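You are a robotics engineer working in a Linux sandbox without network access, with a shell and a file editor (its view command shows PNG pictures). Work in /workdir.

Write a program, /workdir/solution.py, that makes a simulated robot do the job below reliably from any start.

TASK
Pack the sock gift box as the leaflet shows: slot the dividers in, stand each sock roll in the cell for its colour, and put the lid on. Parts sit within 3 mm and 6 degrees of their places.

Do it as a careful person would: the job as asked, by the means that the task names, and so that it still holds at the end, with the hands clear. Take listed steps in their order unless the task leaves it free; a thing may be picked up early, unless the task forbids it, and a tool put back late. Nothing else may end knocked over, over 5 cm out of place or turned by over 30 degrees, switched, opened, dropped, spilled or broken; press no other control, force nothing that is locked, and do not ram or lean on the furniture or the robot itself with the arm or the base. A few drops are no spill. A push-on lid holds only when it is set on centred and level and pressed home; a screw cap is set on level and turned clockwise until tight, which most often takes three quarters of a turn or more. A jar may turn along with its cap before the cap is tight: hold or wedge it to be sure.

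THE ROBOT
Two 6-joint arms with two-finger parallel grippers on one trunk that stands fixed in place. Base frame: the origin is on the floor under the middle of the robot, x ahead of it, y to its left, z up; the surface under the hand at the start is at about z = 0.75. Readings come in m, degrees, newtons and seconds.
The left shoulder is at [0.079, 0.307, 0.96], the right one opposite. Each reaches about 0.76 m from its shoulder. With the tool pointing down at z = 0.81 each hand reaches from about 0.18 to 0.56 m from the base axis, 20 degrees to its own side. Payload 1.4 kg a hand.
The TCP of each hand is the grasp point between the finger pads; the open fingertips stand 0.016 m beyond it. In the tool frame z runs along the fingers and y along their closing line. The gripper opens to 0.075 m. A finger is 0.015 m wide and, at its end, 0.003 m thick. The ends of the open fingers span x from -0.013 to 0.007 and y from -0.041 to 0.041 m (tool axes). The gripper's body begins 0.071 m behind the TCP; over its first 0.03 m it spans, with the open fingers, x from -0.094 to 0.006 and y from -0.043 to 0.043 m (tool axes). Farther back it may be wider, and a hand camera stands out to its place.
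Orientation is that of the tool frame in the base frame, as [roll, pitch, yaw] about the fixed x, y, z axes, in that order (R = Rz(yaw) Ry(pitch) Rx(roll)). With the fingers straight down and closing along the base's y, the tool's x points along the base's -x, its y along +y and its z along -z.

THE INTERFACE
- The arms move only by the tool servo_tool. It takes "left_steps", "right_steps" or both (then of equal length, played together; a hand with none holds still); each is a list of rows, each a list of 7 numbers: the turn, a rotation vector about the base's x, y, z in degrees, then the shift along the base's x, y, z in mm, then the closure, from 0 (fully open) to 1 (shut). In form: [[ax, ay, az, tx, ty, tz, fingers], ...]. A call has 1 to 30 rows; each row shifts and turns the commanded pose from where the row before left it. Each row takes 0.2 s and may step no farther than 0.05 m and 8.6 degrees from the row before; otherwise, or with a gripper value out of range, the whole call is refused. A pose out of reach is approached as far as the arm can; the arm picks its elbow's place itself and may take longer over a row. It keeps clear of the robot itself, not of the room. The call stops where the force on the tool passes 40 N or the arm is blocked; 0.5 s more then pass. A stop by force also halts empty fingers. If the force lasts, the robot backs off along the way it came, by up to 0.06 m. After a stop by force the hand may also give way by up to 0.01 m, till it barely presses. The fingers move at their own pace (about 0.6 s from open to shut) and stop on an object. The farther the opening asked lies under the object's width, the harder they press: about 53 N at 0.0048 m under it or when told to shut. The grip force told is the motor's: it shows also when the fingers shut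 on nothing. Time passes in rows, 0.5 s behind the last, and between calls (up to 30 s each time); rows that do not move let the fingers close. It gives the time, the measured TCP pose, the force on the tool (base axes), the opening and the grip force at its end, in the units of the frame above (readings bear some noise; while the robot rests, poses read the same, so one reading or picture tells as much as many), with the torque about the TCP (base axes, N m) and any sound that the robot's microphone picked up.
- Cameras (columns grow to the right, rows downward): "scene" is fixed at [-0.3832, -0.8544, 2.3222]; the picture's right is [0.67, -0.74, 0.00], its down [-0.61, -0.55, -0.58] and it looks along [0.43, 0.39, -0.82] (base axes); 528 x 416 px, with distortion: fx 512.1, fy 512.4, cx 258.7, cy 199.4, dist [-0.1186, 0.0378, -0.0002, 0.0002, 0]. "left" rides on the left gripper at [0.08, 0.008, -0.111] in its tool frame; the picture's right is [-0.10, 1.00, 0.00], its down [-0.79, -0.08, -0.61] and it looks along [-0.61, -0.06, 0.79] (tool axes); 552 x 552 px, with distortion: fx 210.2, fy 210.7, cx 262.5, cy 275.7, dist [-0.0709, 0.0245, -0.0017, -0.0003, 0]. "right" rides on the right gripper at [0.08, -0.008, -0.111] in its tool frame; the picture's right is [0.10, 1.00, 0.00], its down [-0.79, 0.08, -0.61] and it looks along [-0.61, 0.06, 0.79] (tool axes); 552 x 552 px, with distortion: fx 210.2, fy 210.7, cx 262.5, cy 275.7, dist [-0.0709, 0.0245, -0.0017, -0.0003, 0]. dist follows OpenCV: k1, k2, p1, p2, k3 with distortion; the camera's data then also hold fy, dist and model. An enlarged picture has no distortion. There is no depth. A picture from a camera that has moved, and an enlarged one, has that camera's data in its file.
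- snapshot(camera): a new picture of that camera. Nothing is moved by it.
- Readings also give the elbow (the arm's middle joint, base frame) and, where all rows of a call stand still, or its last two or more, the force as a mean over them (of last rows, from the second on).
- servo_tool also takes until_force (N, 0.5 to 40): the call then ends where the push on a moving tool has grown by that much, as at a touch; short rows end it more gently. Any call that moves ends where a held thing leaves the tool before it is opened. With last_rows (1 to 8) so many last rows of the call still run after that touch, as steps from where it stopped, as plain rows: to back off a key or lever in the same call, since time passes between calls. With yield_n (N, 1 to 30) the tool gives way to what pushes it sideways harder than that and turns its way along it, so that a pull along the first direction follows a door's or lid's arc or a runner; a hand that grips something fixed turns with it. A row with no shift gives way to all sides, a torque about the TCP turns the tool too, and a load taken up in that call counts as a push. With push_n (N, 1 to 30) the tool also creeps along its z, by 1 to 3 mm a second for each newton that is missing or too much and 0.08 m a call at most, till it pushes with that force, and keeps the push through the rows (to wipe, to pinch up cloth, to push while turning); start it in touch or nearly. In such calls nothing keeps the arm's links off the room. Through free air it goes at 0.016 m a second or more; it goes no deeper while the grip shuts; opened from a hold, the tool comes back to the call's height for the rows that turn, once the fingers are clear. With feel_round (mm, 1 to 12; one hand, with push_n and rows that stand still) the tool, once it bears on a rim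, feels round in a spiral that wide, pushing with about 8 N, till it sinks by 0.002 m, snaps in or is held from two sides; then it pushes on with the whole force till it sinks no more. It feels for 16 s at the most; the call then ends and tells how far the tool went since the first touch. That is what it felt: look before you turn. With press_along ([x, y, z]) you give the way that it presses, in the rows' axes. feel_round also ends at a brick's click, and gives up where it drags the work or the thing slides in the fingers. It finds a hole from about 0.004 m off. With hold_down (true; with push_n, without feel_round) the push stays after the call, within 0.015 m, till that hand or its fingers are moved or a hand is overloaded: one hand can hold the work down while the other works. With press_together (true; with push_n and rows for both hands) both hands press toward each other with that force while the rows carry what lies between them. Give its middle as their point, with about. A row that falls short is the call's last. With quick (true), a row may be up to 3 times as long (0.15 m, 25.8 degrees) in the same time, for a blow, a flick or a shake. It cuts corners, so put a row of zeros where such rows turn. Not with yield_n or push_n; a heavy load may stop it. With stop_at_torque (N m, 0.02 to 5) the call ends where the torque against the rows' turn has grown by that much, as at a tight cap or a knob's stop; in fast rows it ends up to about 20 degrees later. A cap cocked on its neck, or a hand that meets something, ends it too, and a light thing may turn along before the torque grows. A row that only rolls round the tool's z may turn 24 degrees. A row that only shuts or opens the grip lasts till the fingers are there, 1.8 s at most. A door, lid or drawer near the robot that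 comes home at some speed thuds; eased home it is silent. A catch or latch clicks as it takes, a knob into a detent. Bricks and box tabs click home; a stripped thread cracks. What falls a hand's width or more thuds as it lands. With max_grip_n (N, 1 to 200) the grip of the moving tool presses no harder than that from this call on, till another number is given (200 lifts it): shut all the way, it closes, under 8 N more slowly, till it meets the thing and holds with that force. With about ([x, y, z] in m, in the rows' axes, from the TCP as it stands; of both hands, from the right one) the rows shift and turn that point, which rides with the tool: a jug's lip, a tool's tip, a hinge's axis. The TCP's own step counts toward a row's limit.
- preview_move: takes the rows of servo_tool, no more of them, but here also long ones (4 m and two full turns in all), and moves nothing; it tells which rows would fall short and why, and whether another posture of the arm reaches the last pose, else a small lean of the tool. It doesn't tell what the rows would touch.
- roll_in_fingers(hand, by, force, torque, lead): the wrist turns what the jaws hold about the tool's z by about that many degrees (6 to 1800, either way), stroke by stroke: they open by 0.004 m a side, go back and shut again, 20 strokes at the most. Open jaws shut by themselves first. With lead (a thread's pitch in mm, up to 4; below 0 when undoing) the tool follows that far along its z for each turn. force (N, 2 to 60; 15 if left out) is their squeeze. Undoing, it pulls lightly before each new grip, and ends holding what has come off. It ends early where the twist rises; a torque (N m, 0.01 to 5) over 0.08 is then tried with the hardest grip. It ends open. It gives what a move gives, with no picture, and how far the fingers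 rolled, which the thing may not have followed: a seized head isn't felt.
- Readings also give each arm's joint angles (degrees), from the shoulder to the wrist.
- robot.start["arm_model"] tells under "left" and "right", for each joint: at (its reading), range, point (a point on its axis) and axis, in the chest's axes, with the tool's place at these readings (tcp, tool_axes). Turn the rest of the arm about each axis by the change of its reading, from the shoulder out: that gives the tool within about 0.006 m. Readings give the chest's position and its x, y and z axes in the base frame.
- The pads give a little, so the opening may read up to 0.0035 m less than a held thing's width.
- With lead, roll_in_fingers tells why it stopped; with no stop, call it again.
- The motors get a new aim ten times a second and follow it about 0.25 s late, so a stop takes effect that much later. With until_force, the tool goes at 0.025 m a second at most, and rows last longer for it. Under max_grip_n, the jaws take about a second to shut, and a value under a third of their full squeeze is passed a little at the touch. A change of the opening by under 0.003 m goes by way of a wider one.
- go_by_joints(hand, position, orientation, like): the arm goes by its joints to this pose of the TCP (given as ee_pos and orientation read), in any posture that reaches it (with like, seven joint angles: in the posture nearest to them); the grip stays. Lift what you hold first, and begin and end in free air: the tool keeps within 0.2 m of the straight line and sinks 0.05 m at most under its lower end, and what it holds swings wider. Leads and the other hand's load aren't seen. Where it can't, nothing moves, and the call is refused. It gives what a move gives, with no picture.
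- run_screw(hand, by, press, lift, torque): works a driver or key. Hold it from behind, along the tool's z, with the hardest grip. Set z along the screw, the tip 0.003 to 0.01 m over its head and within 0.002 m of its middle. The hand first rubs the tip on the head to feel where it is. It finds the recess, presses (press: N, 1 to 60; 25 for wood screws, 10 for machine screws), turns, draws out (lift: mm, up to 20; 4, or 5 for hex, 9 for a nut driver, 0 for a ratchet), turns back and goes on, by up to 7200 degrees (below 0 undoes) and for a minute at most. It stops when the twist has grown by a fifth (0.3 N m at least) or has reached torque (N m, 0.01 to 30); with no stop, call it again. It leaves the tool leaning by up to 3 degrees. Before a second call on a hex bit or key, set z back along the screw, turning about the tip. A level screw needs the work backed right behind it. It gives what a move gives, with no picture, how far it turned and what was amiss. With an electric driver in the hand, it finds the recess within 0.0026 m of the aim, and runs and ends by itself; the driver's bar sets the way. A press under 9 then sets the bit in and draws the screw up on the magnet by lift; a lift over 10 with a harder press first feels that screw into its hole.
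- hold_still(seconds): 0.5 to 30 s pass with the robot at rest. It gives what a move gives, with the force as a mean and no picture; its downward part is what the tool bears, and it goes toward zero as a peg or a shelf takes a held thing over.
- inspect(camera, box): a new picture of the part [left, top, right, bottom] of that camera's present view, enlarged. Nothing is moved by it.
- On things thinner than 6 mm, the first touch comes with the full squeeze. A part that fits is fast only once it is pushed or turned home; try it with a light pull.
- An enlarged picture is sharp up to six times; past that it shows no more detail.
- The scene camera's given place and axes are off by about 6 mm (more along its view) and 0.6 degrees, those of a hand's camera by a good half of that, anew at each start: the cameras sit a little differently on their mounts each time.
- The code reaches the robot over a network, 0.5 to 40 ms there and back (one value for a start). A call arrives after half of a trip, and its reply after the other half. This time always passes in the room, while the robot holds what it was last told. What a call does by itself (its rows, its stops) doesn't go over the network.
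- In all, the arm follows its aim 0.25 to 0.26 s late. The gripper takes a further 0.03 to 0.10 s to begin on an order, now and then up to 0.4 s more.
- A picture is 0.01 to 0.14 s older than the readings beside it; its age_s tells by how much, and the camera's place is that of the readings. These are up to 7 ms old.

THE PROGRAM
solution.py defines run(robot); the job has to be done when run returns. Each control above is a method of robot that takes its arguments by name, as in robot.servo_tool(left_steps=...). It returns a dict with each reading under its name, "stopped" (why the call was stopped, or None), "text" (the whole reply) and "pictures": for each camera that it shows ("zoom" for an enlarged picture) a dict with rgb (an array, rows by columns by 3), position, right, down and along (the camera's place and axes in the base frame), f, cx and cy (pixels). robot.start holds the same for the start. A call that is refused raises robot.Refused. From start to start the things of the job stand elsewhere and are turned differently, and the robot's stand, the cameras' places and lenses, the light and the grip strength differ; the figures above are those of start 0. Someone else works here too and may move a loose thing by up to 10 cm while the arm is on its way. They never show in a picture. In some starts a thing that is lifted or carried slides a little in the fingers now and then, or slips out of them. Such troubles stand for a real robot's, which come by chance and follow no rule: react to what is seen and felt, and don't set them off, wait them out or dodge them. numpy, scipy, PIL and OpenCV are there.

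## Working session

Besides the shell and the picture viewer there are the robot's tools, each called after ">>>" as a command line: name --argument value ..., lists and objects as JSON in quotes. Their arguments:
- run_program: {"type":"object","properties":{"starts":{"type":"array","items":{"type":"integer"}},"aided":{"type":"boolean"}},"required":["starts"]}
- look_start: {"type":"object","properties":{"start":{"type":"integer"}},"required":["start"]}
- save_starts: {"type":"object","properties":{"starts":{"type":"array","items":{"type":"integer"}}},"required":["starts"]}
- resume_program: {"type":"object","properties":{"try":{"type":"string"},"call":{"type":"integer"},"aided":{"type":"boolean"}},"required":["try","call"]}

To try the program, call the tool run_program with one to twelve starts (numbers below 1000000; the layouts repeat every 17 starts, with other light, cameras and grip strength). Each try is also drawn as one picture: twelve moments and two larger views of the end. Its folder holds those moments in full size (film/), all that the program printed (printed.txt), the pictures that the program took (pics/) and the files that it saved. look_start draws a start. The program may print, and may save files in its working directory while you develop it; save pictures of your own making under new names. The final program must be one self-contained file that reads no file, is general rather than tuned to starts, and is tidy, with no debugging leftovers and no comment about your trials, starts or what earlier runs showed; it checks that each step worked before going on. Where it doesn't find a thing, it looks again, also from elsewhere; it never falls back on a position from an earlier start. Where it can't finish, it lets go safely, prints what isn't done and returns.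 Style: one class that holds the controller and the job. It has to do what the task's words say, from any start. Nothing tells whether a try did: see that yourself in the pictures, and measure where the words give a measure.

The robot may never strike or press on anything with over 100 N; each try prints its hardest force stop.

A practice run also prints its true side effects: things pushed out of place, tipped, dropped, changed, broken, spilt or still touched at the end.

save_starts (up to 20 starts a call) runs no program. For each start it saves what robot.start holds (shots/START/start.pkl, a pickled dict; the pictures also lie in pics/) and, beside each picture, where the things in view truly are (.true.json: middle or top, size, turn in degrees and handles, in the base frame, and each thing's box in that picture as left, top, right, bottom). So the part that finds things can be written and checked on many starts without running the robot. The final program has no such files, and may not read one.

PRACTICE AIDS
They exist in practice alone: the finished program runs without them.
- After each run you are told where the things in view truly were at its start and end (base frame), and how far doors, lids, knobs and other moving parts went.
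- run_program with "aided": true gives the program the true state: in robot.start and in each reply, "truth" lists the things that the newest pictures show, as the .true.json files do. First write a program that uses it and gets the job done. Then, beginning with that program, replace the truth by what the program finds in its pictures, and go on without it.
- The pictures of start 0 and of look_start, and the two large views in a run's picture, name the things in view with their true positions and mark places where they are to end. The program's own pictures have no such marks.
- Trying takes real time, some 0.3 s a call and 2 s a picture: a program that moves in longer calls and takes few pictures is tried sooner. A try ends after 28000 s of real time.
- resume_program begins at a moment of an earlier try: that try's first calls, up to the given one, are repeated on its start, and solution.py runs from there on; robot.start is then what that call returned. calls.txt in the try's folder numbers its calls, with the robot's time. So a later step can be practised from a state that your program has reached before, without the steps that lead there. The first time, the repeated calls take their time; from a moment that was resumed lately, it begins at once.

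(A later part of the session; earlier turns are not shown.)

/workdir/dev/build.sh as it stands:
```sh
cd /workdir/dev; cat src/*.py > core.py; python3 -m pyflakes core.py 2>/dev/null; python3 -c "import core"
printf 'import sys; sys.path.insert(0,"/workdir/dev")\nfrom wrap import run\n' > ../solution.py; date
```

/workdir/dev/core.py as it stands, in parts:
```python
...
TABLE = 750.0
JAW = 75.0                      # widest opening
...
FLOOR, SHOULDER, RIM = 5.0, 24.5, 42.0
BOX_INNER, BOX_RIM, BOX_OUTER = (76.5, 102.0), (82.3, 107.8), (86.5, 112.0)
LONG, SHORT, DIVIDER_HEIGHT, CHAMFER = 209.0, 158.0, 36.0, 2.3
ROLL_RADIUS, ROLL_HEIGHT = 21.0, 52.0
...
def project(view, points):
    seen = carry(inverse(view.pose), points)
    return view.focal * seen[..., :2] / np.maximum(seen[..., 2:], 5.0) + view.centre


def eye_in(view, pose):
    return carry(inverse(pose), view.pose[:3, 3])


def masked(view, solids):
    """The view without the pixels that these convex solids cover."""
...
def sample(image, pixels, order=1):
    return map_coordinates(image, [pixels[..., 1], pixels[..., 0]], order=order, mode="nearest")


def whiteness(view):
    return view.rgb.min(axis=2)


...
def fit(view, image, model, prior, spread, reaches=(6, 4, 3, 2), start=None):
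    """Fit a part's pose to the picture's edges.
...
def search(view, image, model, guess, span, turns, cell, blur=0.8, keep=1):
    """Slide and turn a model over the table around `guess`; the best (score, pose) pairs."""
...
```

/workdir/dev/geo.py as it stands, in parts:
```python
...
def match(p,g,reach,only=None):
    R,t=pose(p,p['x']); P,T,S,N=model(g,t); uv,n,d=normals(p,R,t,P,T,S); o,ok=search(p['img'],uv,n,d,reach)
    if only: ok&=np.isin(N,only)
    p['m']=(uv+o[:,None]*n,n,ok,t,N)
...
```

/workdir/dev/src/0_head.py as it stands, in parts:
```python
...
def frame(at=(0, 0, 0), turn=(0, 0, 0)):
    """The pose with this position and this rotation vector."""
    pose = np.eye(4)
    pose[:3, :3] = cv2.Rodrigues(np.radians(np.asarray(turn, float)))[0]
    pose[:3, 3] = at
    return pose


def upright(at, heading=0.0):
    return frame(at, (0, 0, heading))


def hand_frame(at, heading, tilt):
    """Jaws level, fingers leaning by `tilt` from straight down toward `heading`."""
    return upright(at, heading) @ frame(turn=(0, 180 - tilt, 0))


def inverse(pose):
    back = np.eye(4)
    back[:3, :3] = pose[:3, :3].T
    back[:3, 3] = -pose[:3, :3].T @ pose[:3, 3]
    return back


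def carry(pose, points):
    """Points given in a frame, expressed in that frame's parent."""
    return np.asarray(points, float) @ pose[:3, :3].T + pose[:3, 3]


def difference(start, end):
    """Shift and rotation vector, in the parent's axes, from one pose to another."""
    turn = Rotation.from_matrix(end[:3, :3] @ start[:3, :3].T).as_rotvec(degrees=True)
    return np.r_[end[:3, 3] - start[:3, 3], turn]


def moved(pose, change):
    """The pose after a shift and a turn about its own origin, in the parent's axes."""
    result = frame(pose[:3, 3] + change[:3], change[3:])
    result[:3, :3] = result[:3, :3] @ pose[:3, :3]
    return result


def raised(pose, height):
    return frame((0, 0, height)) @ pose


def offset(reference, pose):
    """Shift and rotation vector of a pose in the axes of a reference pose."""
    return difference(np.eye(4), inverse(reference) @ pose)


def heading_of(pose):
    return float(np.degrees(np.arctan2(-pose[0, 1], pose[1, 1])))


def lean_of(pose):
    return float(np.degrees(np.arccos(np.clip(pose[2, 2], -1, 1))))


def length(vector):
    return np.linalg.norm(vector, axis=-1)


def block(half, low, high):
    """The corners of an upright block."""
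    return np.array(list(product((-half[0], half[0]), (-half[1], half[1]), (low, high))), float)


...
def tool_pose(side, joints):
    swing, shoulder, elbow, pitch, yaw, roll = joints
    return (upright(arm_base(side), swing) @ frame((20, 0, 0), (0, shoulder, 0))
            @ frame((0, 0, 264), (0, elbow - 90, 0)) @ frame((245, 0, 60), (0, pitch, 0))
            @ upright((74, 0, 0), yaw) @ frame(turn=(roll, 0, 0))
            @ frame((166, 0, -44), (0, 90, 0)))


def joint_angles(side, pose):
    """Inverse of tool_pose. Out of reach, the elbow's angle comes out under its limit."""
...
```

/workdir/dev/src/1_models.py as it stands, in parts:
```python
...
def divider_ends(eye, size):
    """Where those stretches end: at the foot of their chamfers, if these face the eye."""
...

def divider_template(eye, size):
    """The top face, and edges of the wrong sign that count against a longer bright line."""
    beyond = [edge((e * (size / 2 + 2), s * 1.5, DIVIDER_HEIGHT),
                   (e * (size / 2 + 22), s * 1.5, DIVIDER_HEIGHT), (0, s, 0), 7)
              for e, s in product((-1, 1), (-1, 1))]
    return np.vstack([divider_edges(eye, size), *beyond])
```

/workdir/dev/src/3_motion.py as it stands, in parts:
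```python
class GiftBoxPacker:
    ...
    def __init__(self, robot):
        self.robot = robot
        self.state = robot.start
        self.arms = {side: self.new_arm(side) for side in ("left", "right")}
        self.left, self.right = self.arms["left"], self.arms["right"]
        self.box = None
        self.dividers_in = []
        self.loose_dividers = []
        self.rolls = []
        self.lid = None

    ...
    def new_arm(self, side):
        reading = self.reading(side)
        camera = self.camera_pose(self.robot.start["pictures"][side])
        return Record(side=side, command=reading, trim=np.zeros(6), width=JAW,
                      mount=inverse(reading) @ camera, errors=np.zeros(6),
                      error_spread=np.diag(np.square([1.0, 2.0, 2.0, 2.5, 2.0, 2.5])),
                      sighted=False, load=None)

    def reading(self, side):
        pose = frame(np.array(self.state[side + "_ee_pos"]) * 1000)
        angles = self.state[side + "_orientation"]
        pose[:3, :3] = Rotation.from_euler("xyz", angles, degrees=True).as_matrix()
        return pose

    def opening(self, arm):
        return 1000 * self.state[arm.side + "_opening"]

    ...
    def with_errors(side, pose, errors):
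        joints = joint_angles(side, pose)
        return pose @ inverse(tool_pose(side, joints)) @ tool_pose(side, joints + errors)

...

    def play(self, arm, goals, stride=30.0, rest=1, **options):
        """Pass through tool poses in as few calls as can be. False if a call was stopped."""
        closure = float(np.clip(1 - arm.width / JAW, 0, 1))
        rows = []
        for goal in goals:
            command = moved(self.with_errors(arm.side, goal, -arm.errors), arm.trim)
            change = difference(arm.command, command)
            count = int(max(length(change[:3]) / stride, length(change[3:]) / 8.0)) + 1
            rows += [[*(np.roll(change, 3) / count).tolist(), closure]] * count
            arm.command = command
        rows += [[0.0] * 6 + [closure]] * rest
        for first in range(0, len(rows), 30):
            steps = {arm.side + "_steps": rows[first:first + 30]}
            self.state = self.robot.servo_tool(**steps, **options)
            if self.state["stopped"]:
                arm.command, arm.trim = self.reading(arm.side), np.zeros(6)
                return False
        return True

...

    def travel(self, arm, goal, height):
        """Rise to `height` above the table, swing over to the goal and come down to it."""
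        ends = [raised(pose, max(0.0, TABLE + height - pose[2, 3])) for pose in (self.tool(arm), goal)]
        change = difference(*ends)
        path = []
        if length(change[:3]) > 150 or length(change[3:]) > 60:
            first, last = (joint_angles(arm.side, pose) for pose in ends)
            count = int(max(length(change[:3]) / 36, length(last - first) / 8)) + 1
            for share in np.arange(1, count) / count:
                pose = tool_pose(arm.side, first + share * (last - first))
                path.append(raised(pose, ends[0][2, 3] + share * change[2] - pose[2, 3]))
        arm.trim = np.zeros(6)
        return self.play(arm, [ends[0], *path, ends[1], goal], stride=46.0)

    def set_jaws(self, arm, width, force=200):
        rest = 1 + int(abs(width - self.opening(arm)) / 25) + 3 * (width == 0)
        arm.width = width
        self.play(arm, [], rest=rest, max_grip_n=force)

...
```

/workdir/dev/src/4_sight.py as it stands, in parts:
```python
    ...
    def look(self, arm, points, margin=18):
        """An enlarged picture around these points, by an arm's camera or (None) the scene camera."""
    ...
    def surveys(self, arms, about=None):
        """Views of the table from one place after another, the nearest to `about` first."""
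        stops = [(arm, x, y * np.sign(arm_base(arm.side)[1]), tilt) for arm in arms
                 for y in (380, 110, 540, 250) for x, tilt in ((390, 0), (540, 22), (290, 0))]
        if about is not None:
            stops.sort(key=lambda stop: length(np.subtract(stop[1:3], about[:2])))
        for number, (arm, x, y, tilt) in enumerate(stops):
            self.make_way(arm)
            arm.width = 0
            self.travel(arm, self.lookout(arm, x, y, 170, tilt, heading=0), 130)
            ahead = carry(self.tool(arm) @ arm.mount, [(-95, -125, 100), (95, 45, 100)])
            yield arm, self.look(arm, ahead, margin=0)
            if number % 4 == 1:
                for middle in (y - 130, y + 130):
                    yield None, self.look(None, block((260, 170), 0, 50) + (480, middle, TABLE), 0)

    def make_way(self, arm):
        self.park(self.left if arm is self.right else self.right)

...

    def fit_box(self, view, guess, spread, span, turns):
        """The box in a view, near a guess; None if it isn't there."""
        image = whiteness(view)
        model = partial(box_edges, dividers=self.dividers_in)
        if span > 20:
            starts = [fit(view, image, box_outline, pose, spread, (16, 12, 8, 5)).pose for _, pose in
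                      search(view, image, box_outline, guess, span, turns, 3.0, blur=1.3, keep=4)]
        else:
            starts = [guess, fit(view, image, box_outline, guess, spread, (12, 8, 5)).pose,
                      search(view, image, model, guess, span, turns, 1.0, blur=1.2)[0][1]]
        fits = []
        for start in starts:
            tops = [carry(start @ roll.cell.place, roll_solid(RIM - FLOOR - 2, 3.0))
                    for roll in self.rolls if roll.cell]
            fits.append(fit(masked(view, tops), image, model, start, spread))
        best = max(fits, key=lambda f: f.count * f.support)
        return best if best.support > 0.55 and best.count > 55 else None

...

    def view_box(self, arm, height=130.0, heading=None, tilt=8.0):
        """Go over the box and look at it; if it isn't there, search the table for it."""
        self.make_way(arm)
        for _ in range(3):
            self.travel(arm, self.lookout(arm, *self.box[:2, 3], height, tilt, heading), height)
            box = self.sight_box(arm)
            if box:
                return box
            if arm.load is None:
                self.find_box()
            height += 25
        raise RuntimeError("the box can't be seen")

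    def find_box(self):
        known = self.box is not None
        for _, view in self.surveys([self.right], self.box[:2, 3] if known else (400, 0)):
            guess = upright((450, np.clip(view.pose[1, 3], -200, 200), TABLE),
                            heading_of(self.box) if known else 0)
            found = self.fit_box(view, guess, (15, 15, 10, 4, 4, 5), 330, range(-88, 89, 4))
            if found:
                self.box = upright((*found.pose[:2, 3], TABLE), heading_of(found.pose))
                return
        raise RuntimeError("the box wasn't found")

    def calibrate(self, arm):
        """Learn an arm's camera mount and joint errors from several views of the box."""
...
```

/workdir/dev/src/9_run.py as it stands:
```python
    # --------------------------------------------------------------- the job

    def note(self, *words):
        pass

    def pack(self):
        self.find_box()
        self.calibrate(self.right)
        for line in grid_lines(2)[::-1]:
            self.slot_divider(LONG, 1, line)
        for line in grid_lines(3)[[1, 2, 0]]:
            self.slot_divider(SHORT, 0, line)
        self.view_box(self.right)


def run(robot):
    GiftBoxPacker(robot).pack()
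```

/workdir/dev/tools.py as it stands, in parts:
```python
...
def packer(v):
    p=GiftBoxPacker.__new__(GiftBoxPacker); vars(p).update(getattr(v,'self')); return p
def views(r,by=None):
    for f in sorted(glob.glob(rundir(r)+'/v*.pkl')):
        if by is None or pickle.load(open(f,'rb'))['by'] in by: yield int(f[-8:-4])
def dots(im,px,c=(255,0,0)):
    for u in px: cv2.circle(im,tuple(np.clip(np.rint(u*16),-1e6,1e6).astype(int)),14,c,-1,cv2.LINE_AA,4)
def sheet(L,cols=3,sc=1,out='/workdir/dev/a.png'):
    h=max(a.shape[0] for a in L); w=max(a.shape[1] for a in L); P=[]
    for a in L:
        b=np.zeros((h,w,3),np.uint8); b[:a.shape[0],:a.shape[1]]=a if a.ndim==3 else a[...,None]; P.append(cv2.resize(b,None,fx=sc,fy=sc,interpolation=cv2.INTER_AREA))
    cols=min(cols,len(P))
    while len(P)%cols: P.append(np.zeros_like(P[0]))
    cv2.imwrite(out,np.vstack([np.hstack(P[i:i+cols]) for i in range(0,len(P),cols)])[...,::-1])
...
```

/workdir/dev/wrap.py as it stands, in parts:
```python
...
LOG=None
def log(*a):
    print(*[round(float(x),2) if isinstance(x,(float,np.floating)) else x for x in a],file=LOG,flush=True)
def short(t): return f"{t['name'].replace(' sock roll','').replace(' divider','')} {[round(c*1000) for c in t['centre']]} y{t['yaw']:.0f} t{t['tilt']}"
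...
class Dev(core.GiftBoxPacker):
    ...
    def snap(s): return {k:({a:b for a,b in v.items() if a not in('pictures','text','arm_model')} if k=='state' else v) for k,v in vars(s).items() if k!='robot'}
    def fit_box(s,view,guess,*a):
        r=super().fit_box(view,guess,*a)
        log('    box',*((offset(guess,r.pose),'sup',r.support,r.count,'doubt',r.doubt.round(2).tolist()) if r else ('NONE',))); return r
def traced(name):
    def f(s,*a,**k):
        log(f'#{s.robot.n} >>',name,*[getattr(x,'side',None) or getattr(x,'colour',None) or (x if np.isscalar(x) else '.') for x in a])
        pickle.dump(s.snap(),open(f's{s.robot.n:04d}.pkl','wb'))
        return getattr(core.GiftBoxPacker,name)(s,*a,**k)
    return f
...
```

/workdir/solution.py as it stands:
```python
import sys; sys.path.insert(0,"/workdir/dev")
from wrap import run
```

View /workdir/dev/a.png

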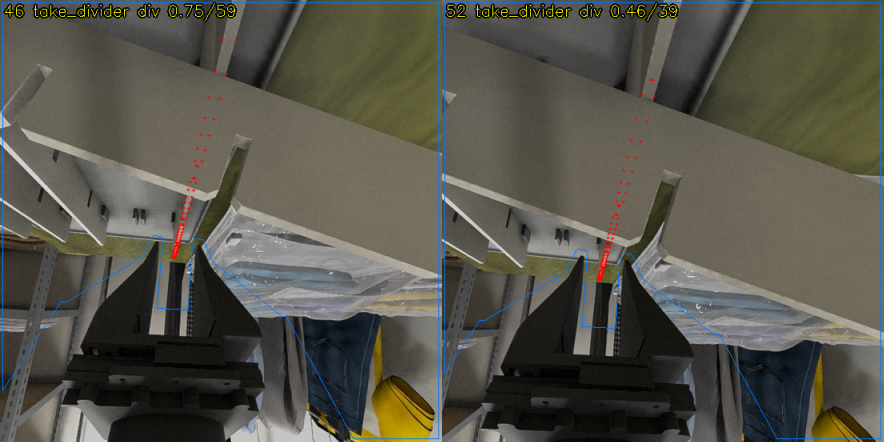

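```bash
cd /workdir/dev; rm -f a.png; python3 - <<'E'
def between(s,a,b,new):
    i=s.index(a); j=s.index(b,i) if b else len(s); return s[:i]+new+s[j:]
s=open('src/3_motion.py').read()
s=s.replace('''        self.box = None
''','''        self.box = None
        # The doubt about the left and the right joints' errors and the box's x, y and heading.
        self.doubt = np.diag(np.square([2.0, 2.0, 2.0, 2.5, 2.0, 2.5] * 2 + [200, 200, 60]))
''')
s=between(s,"        return Record(side=side, command","    def reading",'''        return Record(side=side, command=reading, width=JAW, mount=inverse(reading) @ camera,
                      errors=np.zeros(6), sighted=False, load=None)

''')
s=between(s,"    def play(","    def travel",'''    def drive(self, arm, commands, stride=30.0, rest=1, **options):
        """Pass through commanded poses in as few calls as can be. False if a call was stopped."""
        closure = float(np.clip(1 - arm.width / JAW, 0, 1))
        rows = []
        for command in commands:
            change = difference(arm.command, command)
            count = int(max(length(change[:3]) / stride, length(change[3:]) / 8.0)) + 1
            rows += [[*(np.roll(change, 3) / count).tolist(), closure]] * count
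            arm.command = command
        rows += [[0.0] * 6 + [closure]] * rest
        for first in range(0, len(rows), 30):
            steps = {arm.side + "_steps": rows[first:first + 30]}
            self.state = self.robot.servo_tool(**steps, **options)
            if self.state["stopped"]:
                arm.command = self.reading(arm.side)
                return False
        return True

    def play(self, arm, goals, **options):
        """Pass through true tool poses."""
        return self.drive(arm, [self.with_errors(arm.side, goal, -arm.errors) for goal in goals], **options)

    def nudge(self, arm, change, **options):
        return self.drive(arm, [moved(arm.command, np.asarray(change, float))], **options)

    def steer(self, arm, miss, step):
        """One step against a miss. The command creeps on until it overcomes the joints' friction."""
        change = 0.8 * miss
        change[2] = np.clip(miss[2], -step, step)
        return self.nudge(arm, change, stride=12.0)

    def lift(self, arm, height, stride=10.0):
        """Rise straight up; the command leads by what the joints' friction takes."""
        lag = self.reading(arm.side)[2, 3] - arm.command[2, 3]
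        return self.nudge(arm, (0, 0, height + lag + 4, 0, 0, 0), stride=stride)

    def bears(self, arm, force=3.0):
        """Whether the tool, or what it holds, rests on something."""
        lag = self.reading(arm.side)[2, 3] - arm.command[2, 3]
        return lag > 9 + 1.5 * force or lag > 2 and self.state[arm.side + "_force"][2] > force

    def settle(self, arm, goal, within=0.7, step=12.0):
        """Steer to a pose by the readings. False if the tool comes to bear on something first."""
        for _ in range(5 + int(abs(goal[2, 3] - self.tool(arm)[2, 3]) / step)):
            miss = difference(self.tool(arm), goal)
            if max(length(miss[:2]), abs(miss[2]) / 2, length(miss[3:])) < within:
                break
            if not self.steer(arm, miss, step) or self.bears(arm):
                return False
        return True

    def wiggle(self, arm, radius, twist=0.0):
        """Circle on the spot, so that what bears on a chamfer slides down it."""
        turns = np.radians(np.arange(0, 720, 60))
        circle = [(radius * np.cos(a), radius * np.sin(a), 0, 0, 0, twist * np.sin(1.5 * a)) for a in turns]
        self.drive(arm, [moved(arm.command, np.array(change)) for change in circle] + [arm.command])

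''')
s=s.replace("        arm.trim = np.zeros(6)\n","")
open('src/3_motion.py','w').write(s)

s=open('src/4_sight.py').read()
s=between(s,"    def fit_box(","    def view_box",'''    def fit_box(self, view, start, spread, reaches=(6, 4, 3, 2)):
        """Fit the box, with what is in it, to a view."""
        tops = [carry(start @ roll.cell.place, roll_solid(RIM - FLOOR - 2, 3.0))
                for roll in self.rolls if roll.cell]
        model = partial(box_edges, dividers=self.dividers_in)
        return fit(masked(view, tops), whiteness(view), model, start, spread, reaches)

    def spot_box(self, view, guess, spread, span, turns):
        """The box's pose in a view, within `span` of a guess; None if it isn't there."""
        image = whiteness(view)
        if span > 20:
            starts = [fit(view, image, box_outline, pose, spread, (16, 12, 8, 5)).pose for _, pose in
                      search(view, image, box_outline, guess, span, turns, 3.0, blur=1.3, keep=4)]
        else:
            model = partial(box_edges, dividers=self.dividers_in)
            starts = [guess, fit(view, image, box_outline, guess, spread, (12, 8, 5)).pose,
                      search(view, image, model, guess, span, turns, 1.0, blur=1.2)[0][1]]
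        best = max((self.fit_box(view, start, spread) for start in starts), key=lambda f: f.count * f.support)
        self.note("box", offset(guess, best.pose), best.support, best.count)
        return best.pose if best.support > 0.6 and best.count > 55 else None

    def look_at_box(self, arm, box, beyond):
        view = self.look(arm, carry(box, block(np.add(BOX_RIM, beyond), SHOULDER, RIM)), margin=10)
        return masked(view, [carry(self.tool(arm), arm.load)] if arm.load is not None else [])

    def sight_box(self, arm):
        """Look at the box from where the hand is. Its pose as this arm has to aim for it, or None."""
        spread = (8, 8, 4, 1.5, 1.5, 3) if arm.sighted else (15, 15, 10, 4, 4, 5)
        for span, turns in ((12, (-2, 0, 2)), (130, range(-32, 33, 4)))[not arm.sighted:]:
            found = self.spot_box(self.look_at_box(arm, self.box, span / 2), self.box, spread, span, turns)
            if found is not None:
                seen = inverse(self.tool(arm)) @ found
                self.learn(arm, found)
                return self.tool(arm) @ seen
        return None

    def track_box(self, arm, box):
        """The box's pose after a small step of the hand; None if it has been moved meanwhile."""
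        found = self.fit_box(self.look_at_box(arm, box, 4), box, (4, 4, 3, 1, 1, 1.5), (9, 6, 4, 3, 2))
        change = offset(box, found.pose)
        self.note("track", change, found.support, found.count)
        if found.support < 0.7 or found.count < 50 or length(change[:2]) > 6:
            return None
        return found.pose

    def learn(self, arm, seen):
        """Update the joints' errors and the box's place: the box stands level on the table."""
        joints = joint_angles(arm.side, self.tool(arm))
        grasp = inverse(tool_pose(arm.side, joints)) @ seen
        first = 0 if arm is self.left else 6
        slopes = np.zeros((6, 15))
        slopes[(0, 1, 5), (12, 13, 14)] = -1
        for k, unit in enumerate(np.eye(6)):
            slopes[:, first + k] = difference(seen, tool_pose(arm.side, joints + 0.1 * unit) @ grasp) / 0.1
        miss = difference(seen, self.box)
        strayed = length(miss[:2]) + 2 * abs(miss[5]) > (10 if arm.sighted else 60)
        doubt = self.doubt + np.diag(np.square([0.06] * 12 + ([200, 200, 60] if strayed else [1, 1, 0.4])))
        noise = np.diag(np.square((2, 2, 1.5, 0.4, 0.4, 0.7)))
        gain = doubt @ slopes.T @ np.linalg.inv(slopes @ doubt @ slopes.T + noise)
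        left, right, (x, y, turn) = np.split(gain @ miss, (6, 12))
        self.left.errors, self.right.errors = self.left.errors + left, self.right.errors + right
        self.box = moved(self.box, np.array([x, y, 0, 0, 0, turn]))
        self.doubt = doubt - gain @ slopes @ doubt
        arm.sighted = True

''')
s=s.replace('''            if box:
                return box''','''            if box is not None:
                return box''')
s=s.replace('''            found = self.fit_box(view, guess, (15, 15, 10, 4, 4, 5), 330, range(-88, 89, 4))
            if found:
                self.box = upright((*found.pose[:2, 3], TABLE), heading_of(found.pose))
''','''            found = self.spot_box(view, guess, (15, 15, 10, 4, 4, 5), 330, range(-88, 89, 4))
            if found is not None:
                self.box = upright((*found[:2, 3], TABLE), heading_of(found))
                self.doubt[12:, 12:] += np.diag(np.square((200, 200, 60)))
''')
s+='''    def reach_box(self, arm, aim, height):
        """Travel to a tool pose given in the box's frame, until the box is found where it was expected."""
        for _ in range(6):
            self.travel(arm, self.box @ aim, height)
            box = self.sight_box(arm)
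            if box is None:
                self.view_box(arm)
            elif length(offset(box @ aim, self.tool(arm))) < 14:
                return box
        raise RuntimeError("the box doesn't stay in its place")

    def guide(self, arm, box, aim, lined_up, step):
        """Steer to a tool pose given in the box's frame, with a picture after each step.

        Ends when `lined_up` is content with the miss, told in the box's axes, or when
        the tool bears on something. Gives the box's pose, or None if the box got away.
        """
        for _ in range(14):
            miss = difference(inverse(box) @ self.tool(arm), aim)
            self.note("guide", miss)
            if lined_up(miss) or self.bears(arm):
                break
            self.steer(arm, difference(self.tool(arm), box @ aim), step)
            box = self.track_box(arm, box)
            if box is None:
                break
        return box

'''
open('src/4_sight.py','w').write(s)
s=open('src/1_models.py').read()
s=between(s,"def divider_template",None,'''def roll_solid(low=0.0, pad=0.0):
    angles = np.radians(np.arange(0, 360, 20))
    return np.array([((ROLL_RADIUS + pad) * np.cos(a), (ROLL_RADIUS + pad) * np.sin(a), z)
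                     for a in angles for z in (low, ROLL_HEIGHT + pad)])


''')
open('src/1_models.py','w').write(s)
E
cat > src/2a_divsight.py <<'E'
def slide_divider(view, image, size, pose, span):
    """Slide a divider along its line to where the picture shows it. The merit, and its pose."""
    def shade(points):
        pixels = project(view, carry(pose, points))
        return np.where(sample(view.usable, pixels, order=0), np.log(sample(image, pixels) + 10), np.nan)

    x = np.arange(-span - size / 2 - 24, span + size / 2 + 24, 0.5)
    middle, left, right = (shade(np.outer(x, (1, 0, 0)) + (0, y, DIVIDER_HEIGHT)) for y in (0, 2.8, -2.8))
    ridge = np.nan_to_num(np.clip(middle - (left + right) / 2, 0, 0.16) / 0.08 - 1)
    shifts = np.arange(-span, span + 0.1, 0.25)
    beyond = np.abs(x - shifts[:, None]) - size / 2
    outside = (beyond > 4) & (beyond < 24)
    cover = ((beyond < 0) @ ridge - 2 * (outside @ ridge.clip(0))) * 0.5 / size
    ends = divider_ends(eye_in(view, pose), size)
    spots = ends[:, :3] + shifts[:, None, None] * (1, 0, 0)
    steps = sum(shade(spots + d * ends[:, 6:]) - shade(spots - d * ends[:, 6:]) for d in (0.5, 1.2)) / 2
    merit = cover + 1.5 * np.nan_to_num(steps).clip(-0.3, 0.6).mean(axis=1)
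    return merit.max(), pose @ frame((shifts[merit.argmax()], 0, 0))


def spot_dividers(view, guess, span, turns, keep):
    """The dividers that stand within `span` of a guess."""
    image = whiteness(view)
    spread = (0.3, 4, 2, 0.05, 0.3, 2)
    model = partial(divider_edges, size=SHORT)
    candidates = []
    for _, start in search(view, image, model, guess, span, turns, 1.0, blur=0.9, keep=keep):
        line = fit(view, image, model, start, spread, (4, 3, 2))
        for size in (LONG, SHORT) if line.support > 0.5 else ():
            pose = slide_divider(view, image, size, line.pose, 60)[1]
            result = fit(view, image, partial(divider_edges, size=size), pose, spread, (3, 2))
            merit, pose = slide_divider(view, image, size, result.pose, 4)
            if merit > 0.6 and result.support > 0.6:
                candidates.append(Record(size=size, pose=pose, merit=merit))
    found = []
    for divider in sorted(candidates, key=lambda d: -d.merit):
        if all((np.abs(offset(other.pose, divider.pose)[:2]) > (150, 12)).any() for other in found):
            found.append(divider)
    return found


E
cat > src/5_div.py <<'E'
    # ---------------------------------------------------------- the dividers

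    def find_dividers(self, size, about=None):
        """Survey the table until a standing divider of this size is known."""
        for _, view in self.surveys([self.right], about):
            view = masked(view, [carry(self.box, block(BOX_OUTER, 0, RIM))])
            self.loose_dividers = spot_dividers(view, upright((450, -380, TABLE + 4), 90), (270, 330),
                                                np.arange(-30, 31, 1.0), 30)
            self.note("dividers", *[(d.size, d.pose[:2, 3], round(d.merit, 2)) for d in self.loose_dividers])
            if any(divider.size == size for divider in self.loose_dividers):
                return
        raise RuntimeError("no standing divider of the needed length was found")

    def plan_divider(self, arm, divider, place):
        """The grip, and the ways round for taking and placing, that suit the arm best."""
        shift = -7.0 if divider.size == SHORT else -20.0
        plans = []
        for tilt, take, put in product(range(5, 41, 5), (0, 180), (0, 180)):
            grip = hand_frame((shift, 0, DIVIDER_HEIGHT - 3 - 0.15 * tilt), 0, tilt)
            source = divider.pose @ upright((0, 0, 0), take)
            target = place @ upright((0, 0, 0), put)
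            slack = self.slack(arm, source @ grip, raised(source @ grip, 35),
                               self.box @ target @ grip, raised(self.box @ target @ grip, 55))
            merit = min(slack, 7) + 0.02 * slack - 0.06 * abs(tilt - 10)
            plans.append(Record(merit=merit, size=divider.size, grip=grip, source=source, place=target))
        return max(plans, key=lambda plan: plan.merit)

    def take_divider(self, arm, plan):
        """Line the jaws up over a standing divider, grip it and lift it. Its pose in the hand, or None."""
        pose = plan.source
        arm.width = 30
        self.travel(arm, raised(pose @ plan.grip, 40), 100)
        for attempt in range(6):
            view = self.look(arm, carry(pose, block((plan.size / 2 + 30, 20), 30, DIVIDER_HEIGHT)), 8)
            found = spot_dividers(view, pose, 16, np.arange(-4, 4.1, 0.5), 2)
            self.note("hover", *[(d.size, offset(pose, d.pose), round(d.merit, 2)) for d in found])
            if not found or found[0].size != plan.size:
                return None
            still = length(offset(pose, found[0].pose)[:2]) < 3
            pose = found[0].pose
            if attempt and still:
                break
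            self.settle(arm, raised(pose @ plan.grip, 27), 1.5)
        if not self.settle(arm, pose @ plan.grip):
            return None
        along, _, up, _, pitch, _ = offset(inverse(plan.grip), inverse(self.tool(arm)) @ pose)
        self.set_jaws(arm, 0)
        self.lift(arm, 20, stride=8.0)
        if not 0.8 < self.opening(arm) < 5:
            self.set_jaws(arm, 30)
            return None
        held = inverse(plan.grip) @ frame((along, 0, up), (0, pitch, 0))
        return self.held_divider(arm, plan.size, held, (1, 0.4, 0.3, 0.05, 0.2, 0.5))

    def held_divider(self, arm, size, held, spread):
        """Measure the divider in the hand from the half of it that the camera sees."""
        tool = self.tool(arm)
        view = self.look(arm, carry(tool @ held, block((size / 4 + 12, 12), 0, DIVIDER_HEIGHT) - (size / 4, 0, 0)))
        image, model = whiteness(view), partial(divider_edges, size=size)
        line = fit(view, image, model, tool @ held, (0.1, *spread[1:]), (7, 5, 3, 2))
        pose = slide_divider(view, image, size, line.pose, 9)[1]
        self.note("held", offset(tool @ held, pose), line.support, line.count)
        held = inverse(tool) @ pose if line.support > 0.4 else held
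        arm.load = carry(held, block((size / 2 + 2, 3.5), -2, DIVIDER_HEIGHT + 1))
        return held

    def insert_divider(self, arm, size, held, place):
        """Bring the held divider over its grooves and slide it down them. False if it was lost."""
        clear = RIM - FLOOR

        def lined_up(miss):
            along, across, _ = miss[:3] @ place[:3, :3]
            at_ends = abs(across) + abs(np.radians(miss[5])) * size / 2
            return at_ends < 1.0 and abs(along) < 1.0 and length(miss[3:5]) < 1.0 and miss[2] > -2

        for along, across in ((0, 0), (0, 0), (2, 0), (-2, 0), (0, 1.3), (0, -1.3), (4, 0), (-4, 0),
                              (2, 1.5), (-2, -1.5), (2, -1.5), (-2, 1.5)):
            box = self.reach_box(arm, raised(place, clear + 18) @ inverse(held), 100)
            if self.opening(arm) < 0.8:
                return False
            slid = self.held_divider(arm, size, held, (1, 0.04, 2, 0.05, 2, 0.04))
            held = slid if length(offset(held, slid)) > 2 else held
            aim = place @ frame((along, across, 0)) @ inverse(held)
            box = self.guide(arm, box, raised(aim, clear + 2), lined_up, 7.0)
            if box is not None:
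                box = self.guide(arm, box, raised(aim, clear - 9), lambda miss: miss[2] > -3, 3.0)
            if box is not None and self.slide_home(arm, box @ aim):
                return True
            self.lift(arm, 25)
        raise RuntimeError("a divider would not go into its grooves")

    def slide_home(self, arm, goal):
        """Push the held part down to a tool pose, easing it over what it catches on. True once it is there."""
        for _ in range(3):
            if self.bears(arm):
                before = self.tool(arm)[2, 3]
                self.wiggle(arm, 2.5, 0.6)
                self.note("wiggled", before - self.tool(arm)[2, 3])
                if self.bears(arm) and before - self.tool(arm)[2, 3] < 2:
                    return False
            self.settle(arm, raised(goal, -6), step=5.0)
            self.note("slid", difference(self.tool(arm), goal))
            if self.tool(arm)[2, 3] - goal[2, 3] < 4:
                return True
        return False

    def let_go(self, arm, width, rise):
        """Ease the push, open the jaws and rise."""
        self.drive(arm, [self.reading(arm.side)], rest=0)
        self.set_jaws(arm, width)
        arm.load = None
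        self.lift(arm, rise)

    def check_divider(self, arm, size, place):
        """How far each end of a slotted divider stands above its place; None if it isn't in its grooves."""
        tool = self.tool(arm)
        sides = [moved(raised(tool, 25), np.r_[s * 85 * tool[:3, 1], 0, 0, 0]) for s in (-1, 1)]
        self.travel(arm, max(sides, key=lambda pose: min(self.slack(arm, pose), 8)
                             - length(pose[:2, 3] - self.box[:2, 3]) / 50), 100)
        box = self.sight_box(arm)
        box = self.view_box(arm) if box is None else box
        view = self.look(arm, carry(box @ place, block((size / 2, 10), 20, DIVIDER_HEIGHT + 10)))
        found = fit(view, whiteness(view), partial(divider_edges, size=size), box @ place,
                    (0.5, 0.2, 4, 0.05, 2, 0.1), (6, 4, 2))
        self.note("seated", offset(box @ place, found.pose), found.support, found.count)
        if found.support < 0.35:
            return None
        return carry(inverse(box @ place) @ found.pose, [(-size / 2, 0, 0), (size / 2, 0, 0)])[:, 2]

    def slot_divider(self, size, axis, line):
        arm = self.right
        place = upright((0, line, FLOOR)) if axis == 0 else upright((line, 0, FLOOR), 90)
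        for _ in range(5):
            if not any(divider.size == size for divider in self.loose_dividers):
                self.find_dividers(size)
            divider = min((d for d in self.loose_dividers if d.size == size), key=lambda d: d.pose[0, 3])
            self.loose_dividers = [d for d in self.loose_dividers if d is not divider]
            plan = self.plan_divider(arm, divider, place)
            self.note("plan", plan.merit, 180 - lean_of(plan.grip), heading_of(plan.source), heading_of(plan.place))
            held = self.take_divider(arm, plan)
            if held is None:
                self.loose_dividers = []
            elif self.insert_divider(arm, size, held, plan.place):
                self.let_go(arm, 24, 35)
                if self.check_divider(arm, size, plan.place) is None:
                    break
                self.dividers_in.append((axis, line))
                return
            arm.load = None
        raise RuntimeError("a divider would not go in")

E
python3 - <<'E'
s=open('/workdir/dev/wrap.py').read()
a=s.index("    def fit_box(s,view"); b=s.index("def traced")
s=s[:a]+s[b:]
s=s.replace("""    print(*[round(float(x),2) if isinstance(x,(float,np.floating)) else x for x in a],file=LOG,flush=True)""","""    print(*map(fmt,a),file=LOG,flush=True)
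def fmt(x): return str(round(float(x),2)) if isinstance(x,(float,np.floating)) else '('+' '.join(map(fmt,x))+')' if isinstance(x,tuple) else str(x)""")
open('/workdir/dev/wrap.py','w').write(s)
s=open('/workdir/dev/lg').read()
s=s.replace("    if l.startswith('    box') and not v and 'NONE' not in l: continue","    if re.match(r'#\\d+ (box|track|guide) ',l) and not(v or '-g' in sys.argv): continue")
open('/workdir/dev/lg','w').write(s)
s=open('/workdir/dev/src/9_run.py').read()
s=s.replace("        self.calibrate(self.right)\n","        self.calibrate(self.right)\n        self.calibrate(self.left)\n        self.make_way(self.right)\n")
open('/workdir/dev/src/9_run.py','w').write(s)
E
sed -i 's/cat src\/\*.py/cat $(LC_ALL=C ls src\/*.py)/' build.sh; bash build.sh; cat > t.py <<'E'
from tools import *
import time
for r in ('007_start0','007_start13','007_start5','007_start8'):
    n=next(views(r,['find_dividers'])); v=view(r,n); t=time.time()
    print(r,[(int(d.size),d.pose[:2,3].round().tolist(),round(float(d.merit),2)) for d in spot_dividers(v,upright((450,-380,TABLE+4),90),(270,330),np.arange(-30,31,1.),30)],round(time.time()-t,1))
    for n in list(views(r,['take_divider']))[:10]:
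        v=view(r,n); p=packer(v); t=p.tool(p.right); g=upright((*t[:2,3],754),90)
        print('  ',n,[(int(d.size),d.pose[:3,3].round(1).tolist(),round(float(d.merit),2)) for d in spot_dividers(v,g,16,np.arange(-4,4.1,.5),2)],end='')
    print()
E
python3 t.py
```

```text
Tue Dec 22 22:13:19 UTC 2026Traceback (most recent call last):
  File "/workdir/dev/t.py", line 4, in <module>
    n=next(views(r,['find_dividers'])); v=view(r,n); t=time.time()
StopIteration
```

```bash
cd /workdir/dev; sed -i "s/n=next(views(r,\['find_dividers'\]))/n=14/" t.py; python3 t.py
```

```text
007_start0 [(158, [483.0, -549.0], 1.49), (209, [441.0, -519.0], 1.34), (158, [471.0, -233.0], 1.28), (158, [321.0, -518.0], 1.22), (158, [401.0, -519.0], 1.21), (158, [361.0, -518.0], 1.2), (158, [503.0, -580.0], 0.75), (158, [531.0, -598.0], 0.73)] 1.4
   16 [(209, [443.5, -518.6, 756.9], 1.41)]   19 [(209, [444.4, -517.8, 756.6], 1.39)]   22 [(209, [444.9, -517.0, 756.8], 1.39)]   25 [(209, [444.4, -517.0, 757.0], 1.34)]   61 [(209, [485.1, -519.2, 757.9], 1.44)]   63 [(158, [485.4, -547.9, 757.0], 1.29)]   89 [(158, [322.8, -516.5, 757.0], 1.34)]   92 [(158, [322.8, -516.9, 756.4], 1.13)]   94 [(158, [324.0, -516.0, 755.3], 1.38)]   96 [(158, [364.0, -515.3, 758.1], 1.76)]
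007_start13 [(158, [526.0, -501.0], 1.31), (158, [404.0, -470.0], 1.25), (158, [563.0, -498.0], 1.1), (158, [371.0, -427.0], 1.07), (158, [558.0, -127.0], 1.06), (158, [484.0, -471.0], 1.05), (158, [444.0, -471.0], 1.05), (158, [400.0, -180.0], 0.96), (158, [620.0, -585.0], 0.69), (158, [579.0, -545.0], 0.61)] 1.5
   16 [(158, [527.5, -500.2, 754.0], 1.53)]   19 [(209, [528.2, -469.9, 755.9], 1.38)]   46 [(158, [571.6, -516.2, 754.5], 1.31)]   52 [(158, [572.2, -544.5, 753.5], 0.85)]   58 [(158, [572.2, -517.8, 754.4], 1.29)]
007_start5 [(209, [416.0, -311.0], 1.41), (158, [297.0, -316.0], 1.38), (158, [454.0, -282.0], 1.3), (158, [337.0, -314.0], 1.29), (158, [376.0, -313.0], 1.28), (158, [481.0, -462.0], 1.08)] 1.4
   16 [(209, [422.0, -310.8, 753.8], 1.58)]   19 [(209, [422.2, -310.0, 753.5], 1.56)]   41 [(209, [461.3, -309.3, 752.3], 1.64)]   44 [(209, [460.9, -311.3, 753.8], 1.56)]   72 [(158, [297.5, -312.0, 752.3], 1.46)]   74 [(158, [297.2, -313.9, 753.9], 1.48)]   76 [(158, [296.9, -311.2, 754.6], 1.7)]   127 []   129 [(158, [340.0, -308.6, 753.7], 1.62)]   132 [(158, [340.2, -308.9, 754.1], 1.47)]
007_start8 [(158, [364.0, -466.0], 1.33), (158, [525.0, -495.0], 1.26), (158, [484.0, -497.0], 1.21), (158, [405.0, -467.0], 1.18), (158, [445.0, -467.0], 1.07), (158, [540.0, -592.0], 1.0), (158, [554.0, -226.0], 0.87), (209, [512.0, -105.0], 0.87), (158, [580.0, -590.0], 0.73)] 1.5
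   16 [(209, [487.2, -465.6, 756.1], 1.58)]   19 [(209, [487.9, -464.5, 756.0], 1.38)]   44 []   46 [(209, [528.9, -463.8, 756.8], 1.37)]   49 [(209, [529.2, -463.2, 756.7], 1.32)]   75 [(158, [365.8, -465.1, 755.8], 1.51)]   78 [(158, [367.0, -465.9, 754.6], 1.22)]   100 [(158, [407.2, -465.4, 756.5], 1.66)]   103 [(158, [407.8, -463.6, 754.2], 1.21)]   166 []
```

```bash
cd /workdir/dev; cat > t2.py <<'E'
from tools import *
L=[]
for r,n in (('007_start0',14),('007_start13',14),('007_start8',14)):
    v=view(r,n); im=v.raw.copy()
    for d in spot_dividers(v,upright((450,-380,TABLE+4),90),(270,330),np.arange(-30,31,1.),30):
        dots(im,project(v,carry(d.pose,np.linspace((-d.size/2,0,36),(d.size/2,0,36),9))))
    L.append(im)
sheet(L,3)
E
python3 t2.py
```

```text
(no output)
```

View /workdir/dev/a.png

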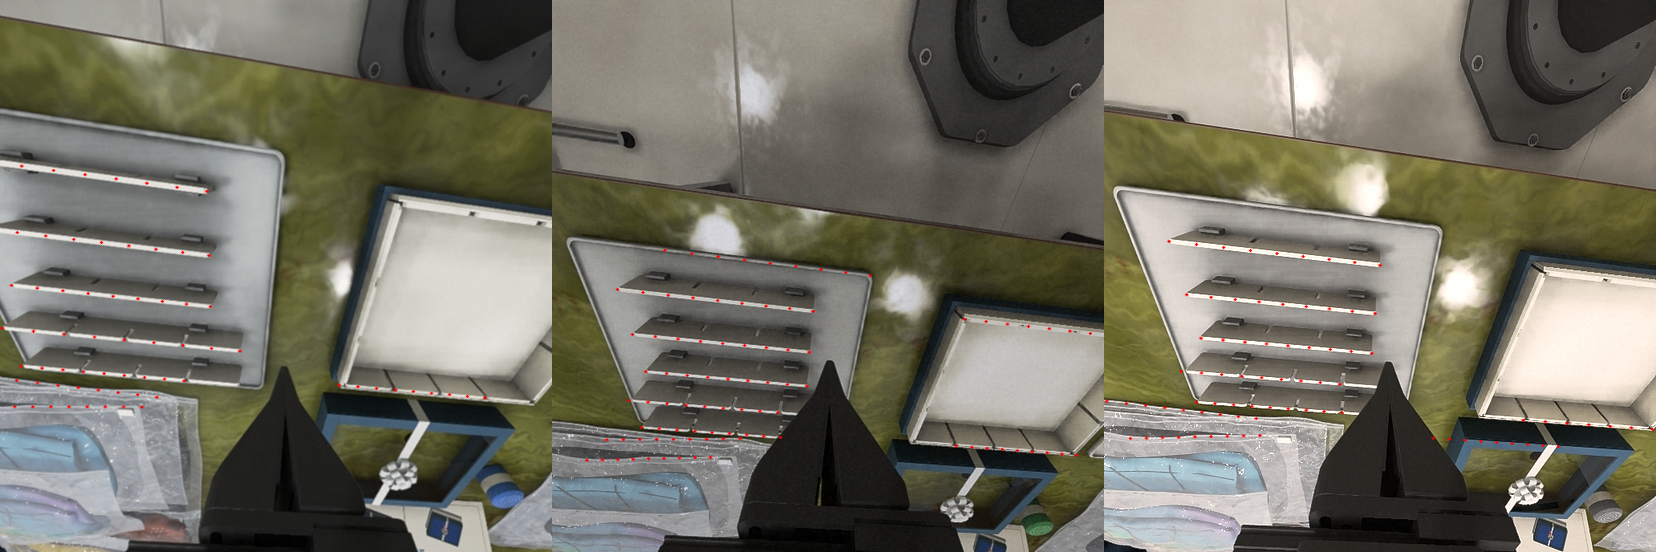

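```bash
cd /workdir/dev; rm -f a.png; cat > src/2a_divsight.py <<'E'
def shade(view, image, pose, points):
    """The logarithm of the image at a part's points; NaN where they are out of sight."""
    pixels = project(view, carry(pose, points))
    return np.where(sample(view.usable, pixels, order=0), np.log(sample(image, pixels) + 10), np.nan)


def slide_divider(view, image, size, pose, span):
    """Slide a divider along its line to where the picture shows it. The merit, and its pose."""
    at = partial(shade, view, image, pose)
    x = np.arange(-span - size / 2 - 24, span + size / 2 + 24, 0.5)
    middle, left, right = (at(np.outer(x, (1, 0, 0)) + (0, y, DIVIDER_HEIGHT)) for y in (0, 2.8, -2.8))
    ridge = np.nan_to_num(np.clip(middle - (left + right) / 2, 0, 0.16) / 0.08 - 1)
    shifts = np.arange(-span, span + 0.1, 0.25)
    beyond = np.abs(x - shifts[:, None]) - size / 2
    outside = (beyond > 4) & (beyond < 24)
    merit = ((beyond < 0) @ ridge - 3 * (outside @ ridge.clip(0))) * 0.5 / SHORT
    ends = divider_ends(eye_in(view, pose), size)
    spots = ends[:, :3] + shifts[:, None, None] * (1, 0, 0)
    steps = sum(at(spots + d * ends[:, 6:]) - at(spots - d * ends[:, 6:]) for d in (0.5, 1.2)) / 2
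    merit += np.nan_to_num(steps).clip(-0.3, 0.6) @ np.where(np.abs(ends[:, 0]) > size / 2 - 5, 0.2, 0.06)
    return merit.max(), pose @ frame((shifts[merit.argmax()], 0, 0))


def has_dark_side(view, image, pose):
    """Whether a bright line has a divider's darker face under it, as far as the eye can tell."""
    eye = eye_in(view, pose)
    top, high, low = (shade(view, image, pose, np.linspace((-70, 0, z), (70, 0, z), 40))
                      for z in (DIVIDER_HEIGHT, 26, 14))
    darker = top - np.maximum(high, low)
    return abs(eye[1]) < eye[2] / 6 or (darker > 0.2).sum() > 3 * (darker < 0.2).sum()


def spot_dividers(view, guess, span, turns, keep):
    """The dividers that stand within `span` of a guess."""
    image = whiteness(view)
    spread = (0.3, 4, 2, 0.05, 0.3, 2)
    model = partial(divider_edges, size=SHORT)
    candidates = []
    for _, start in search(view, image, model, guess, span, turns, 1.0, blur=0.9, keep=keep):
        line = fit(view, image, model, start, spread, (4, 3, 2))
        for size in (LONG, SHORT) if line.support > 0.5 else ():
            pose = slide_divider(view, image, size, line.pose, 60)[1]
            result = fit(view, image, partial(divider_edges, size=size), pose, spread, (3, 2))
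            merit, pose = slide_divider(view, image, size, result.pose, 4)
            if merit > 0.8 and result.support > 0.6 and has_dark_side(view, image, pose):
                candidates.append(Record(size=size, pose=pose, merit=merit))
    found = []
    for divider in sorted(candidates, key=lambda d: -d.merit):
        if all((np.abs(offset(other.pose, divider.pose)[:2]) > (150, 12)).any() for other in found):
            found.append(divider)
    return found


E
sed -i 's/for x, tilt in ((390, 0), (540, 22), (290, 0))/for x, tilt in ((470, 6), (570, 24), (330, 0))/' src/4_sight.py; bash build.sh; python3 t.py | grep -o '^007.*\|[0-9]* \[\(([0-9]*\)\?' | tr '\n' ' '
```

```text
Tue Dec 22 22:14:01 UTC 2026
007_start0 [(209, [481.0, -520.0], 2.05), (209, [442.0, -520.0], 1.84), (158, [401.0, -518.0], 1.16), (158, [361.0, -518.0], 1.15), (158, [321.0, -518.0], 1.12), (158, [471.0, -233.0], 1.01), (209, [504.0, -562.0], 0.93)] 1.4 16 [(209  [ 19 [(209  [ 22 [(209  [ 25 [(209  [ 61 [(209  [ 63 [(209  [ 89 [(158  [ 92 [(158  [ 94 [(158  [ 96 [(158  [ 007_start13 [(209, [563.0, -472.0], 1.36), (158, [526.0, -501.0], 1.22), (158, [404.0, -470.0], 1.19), (209, [444.0, -451.0], 1.19), (209, [484.0, -474.0], 1.17), (209, [399.0, -155.0], 0.94)] 1.6 16 [(209  [ 19 [(209  [ 46 [(158  [ 52 [(158  [ 58 [(158  [ 007_start5 [(209, [416.0, -311.0], 1.86), (209, [454.0, -310.0], 1.57), (158, [297.0, -316.0], 1.3), (158, [337.0, -314.0], 1.23), (158, [376.0, -313.0], 1.22), (209, [483.0, -443.0], 1.11)] 1.5 16 [(209  [ 19 [(209  [ 41 [(209  [ 44 [(209  [ 72 [(158  [ 74 [(158  [ 76 [(158  [ 127 [ 129 [(158  [ 132 [(158  [ 007_start8 [(209, [486.0, -474.0], 1.48), (209, [525.0, -469.0], 1.31), (158, [364.0, -466.0], 1.26), (209, [446.0, -447.0], 1.24), (158, [405.0, -467.0], 1.14),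 (209, [540.0, -581.0], 1.09)] 1.5 16 [(209  [ 19 [(209  [ 44 [ 46 [(209  [ 49 [(209  [ 75 [(158  [ 78 [(158  [ 100 [(158  [ 103 [(158  [ 166 [ 
```

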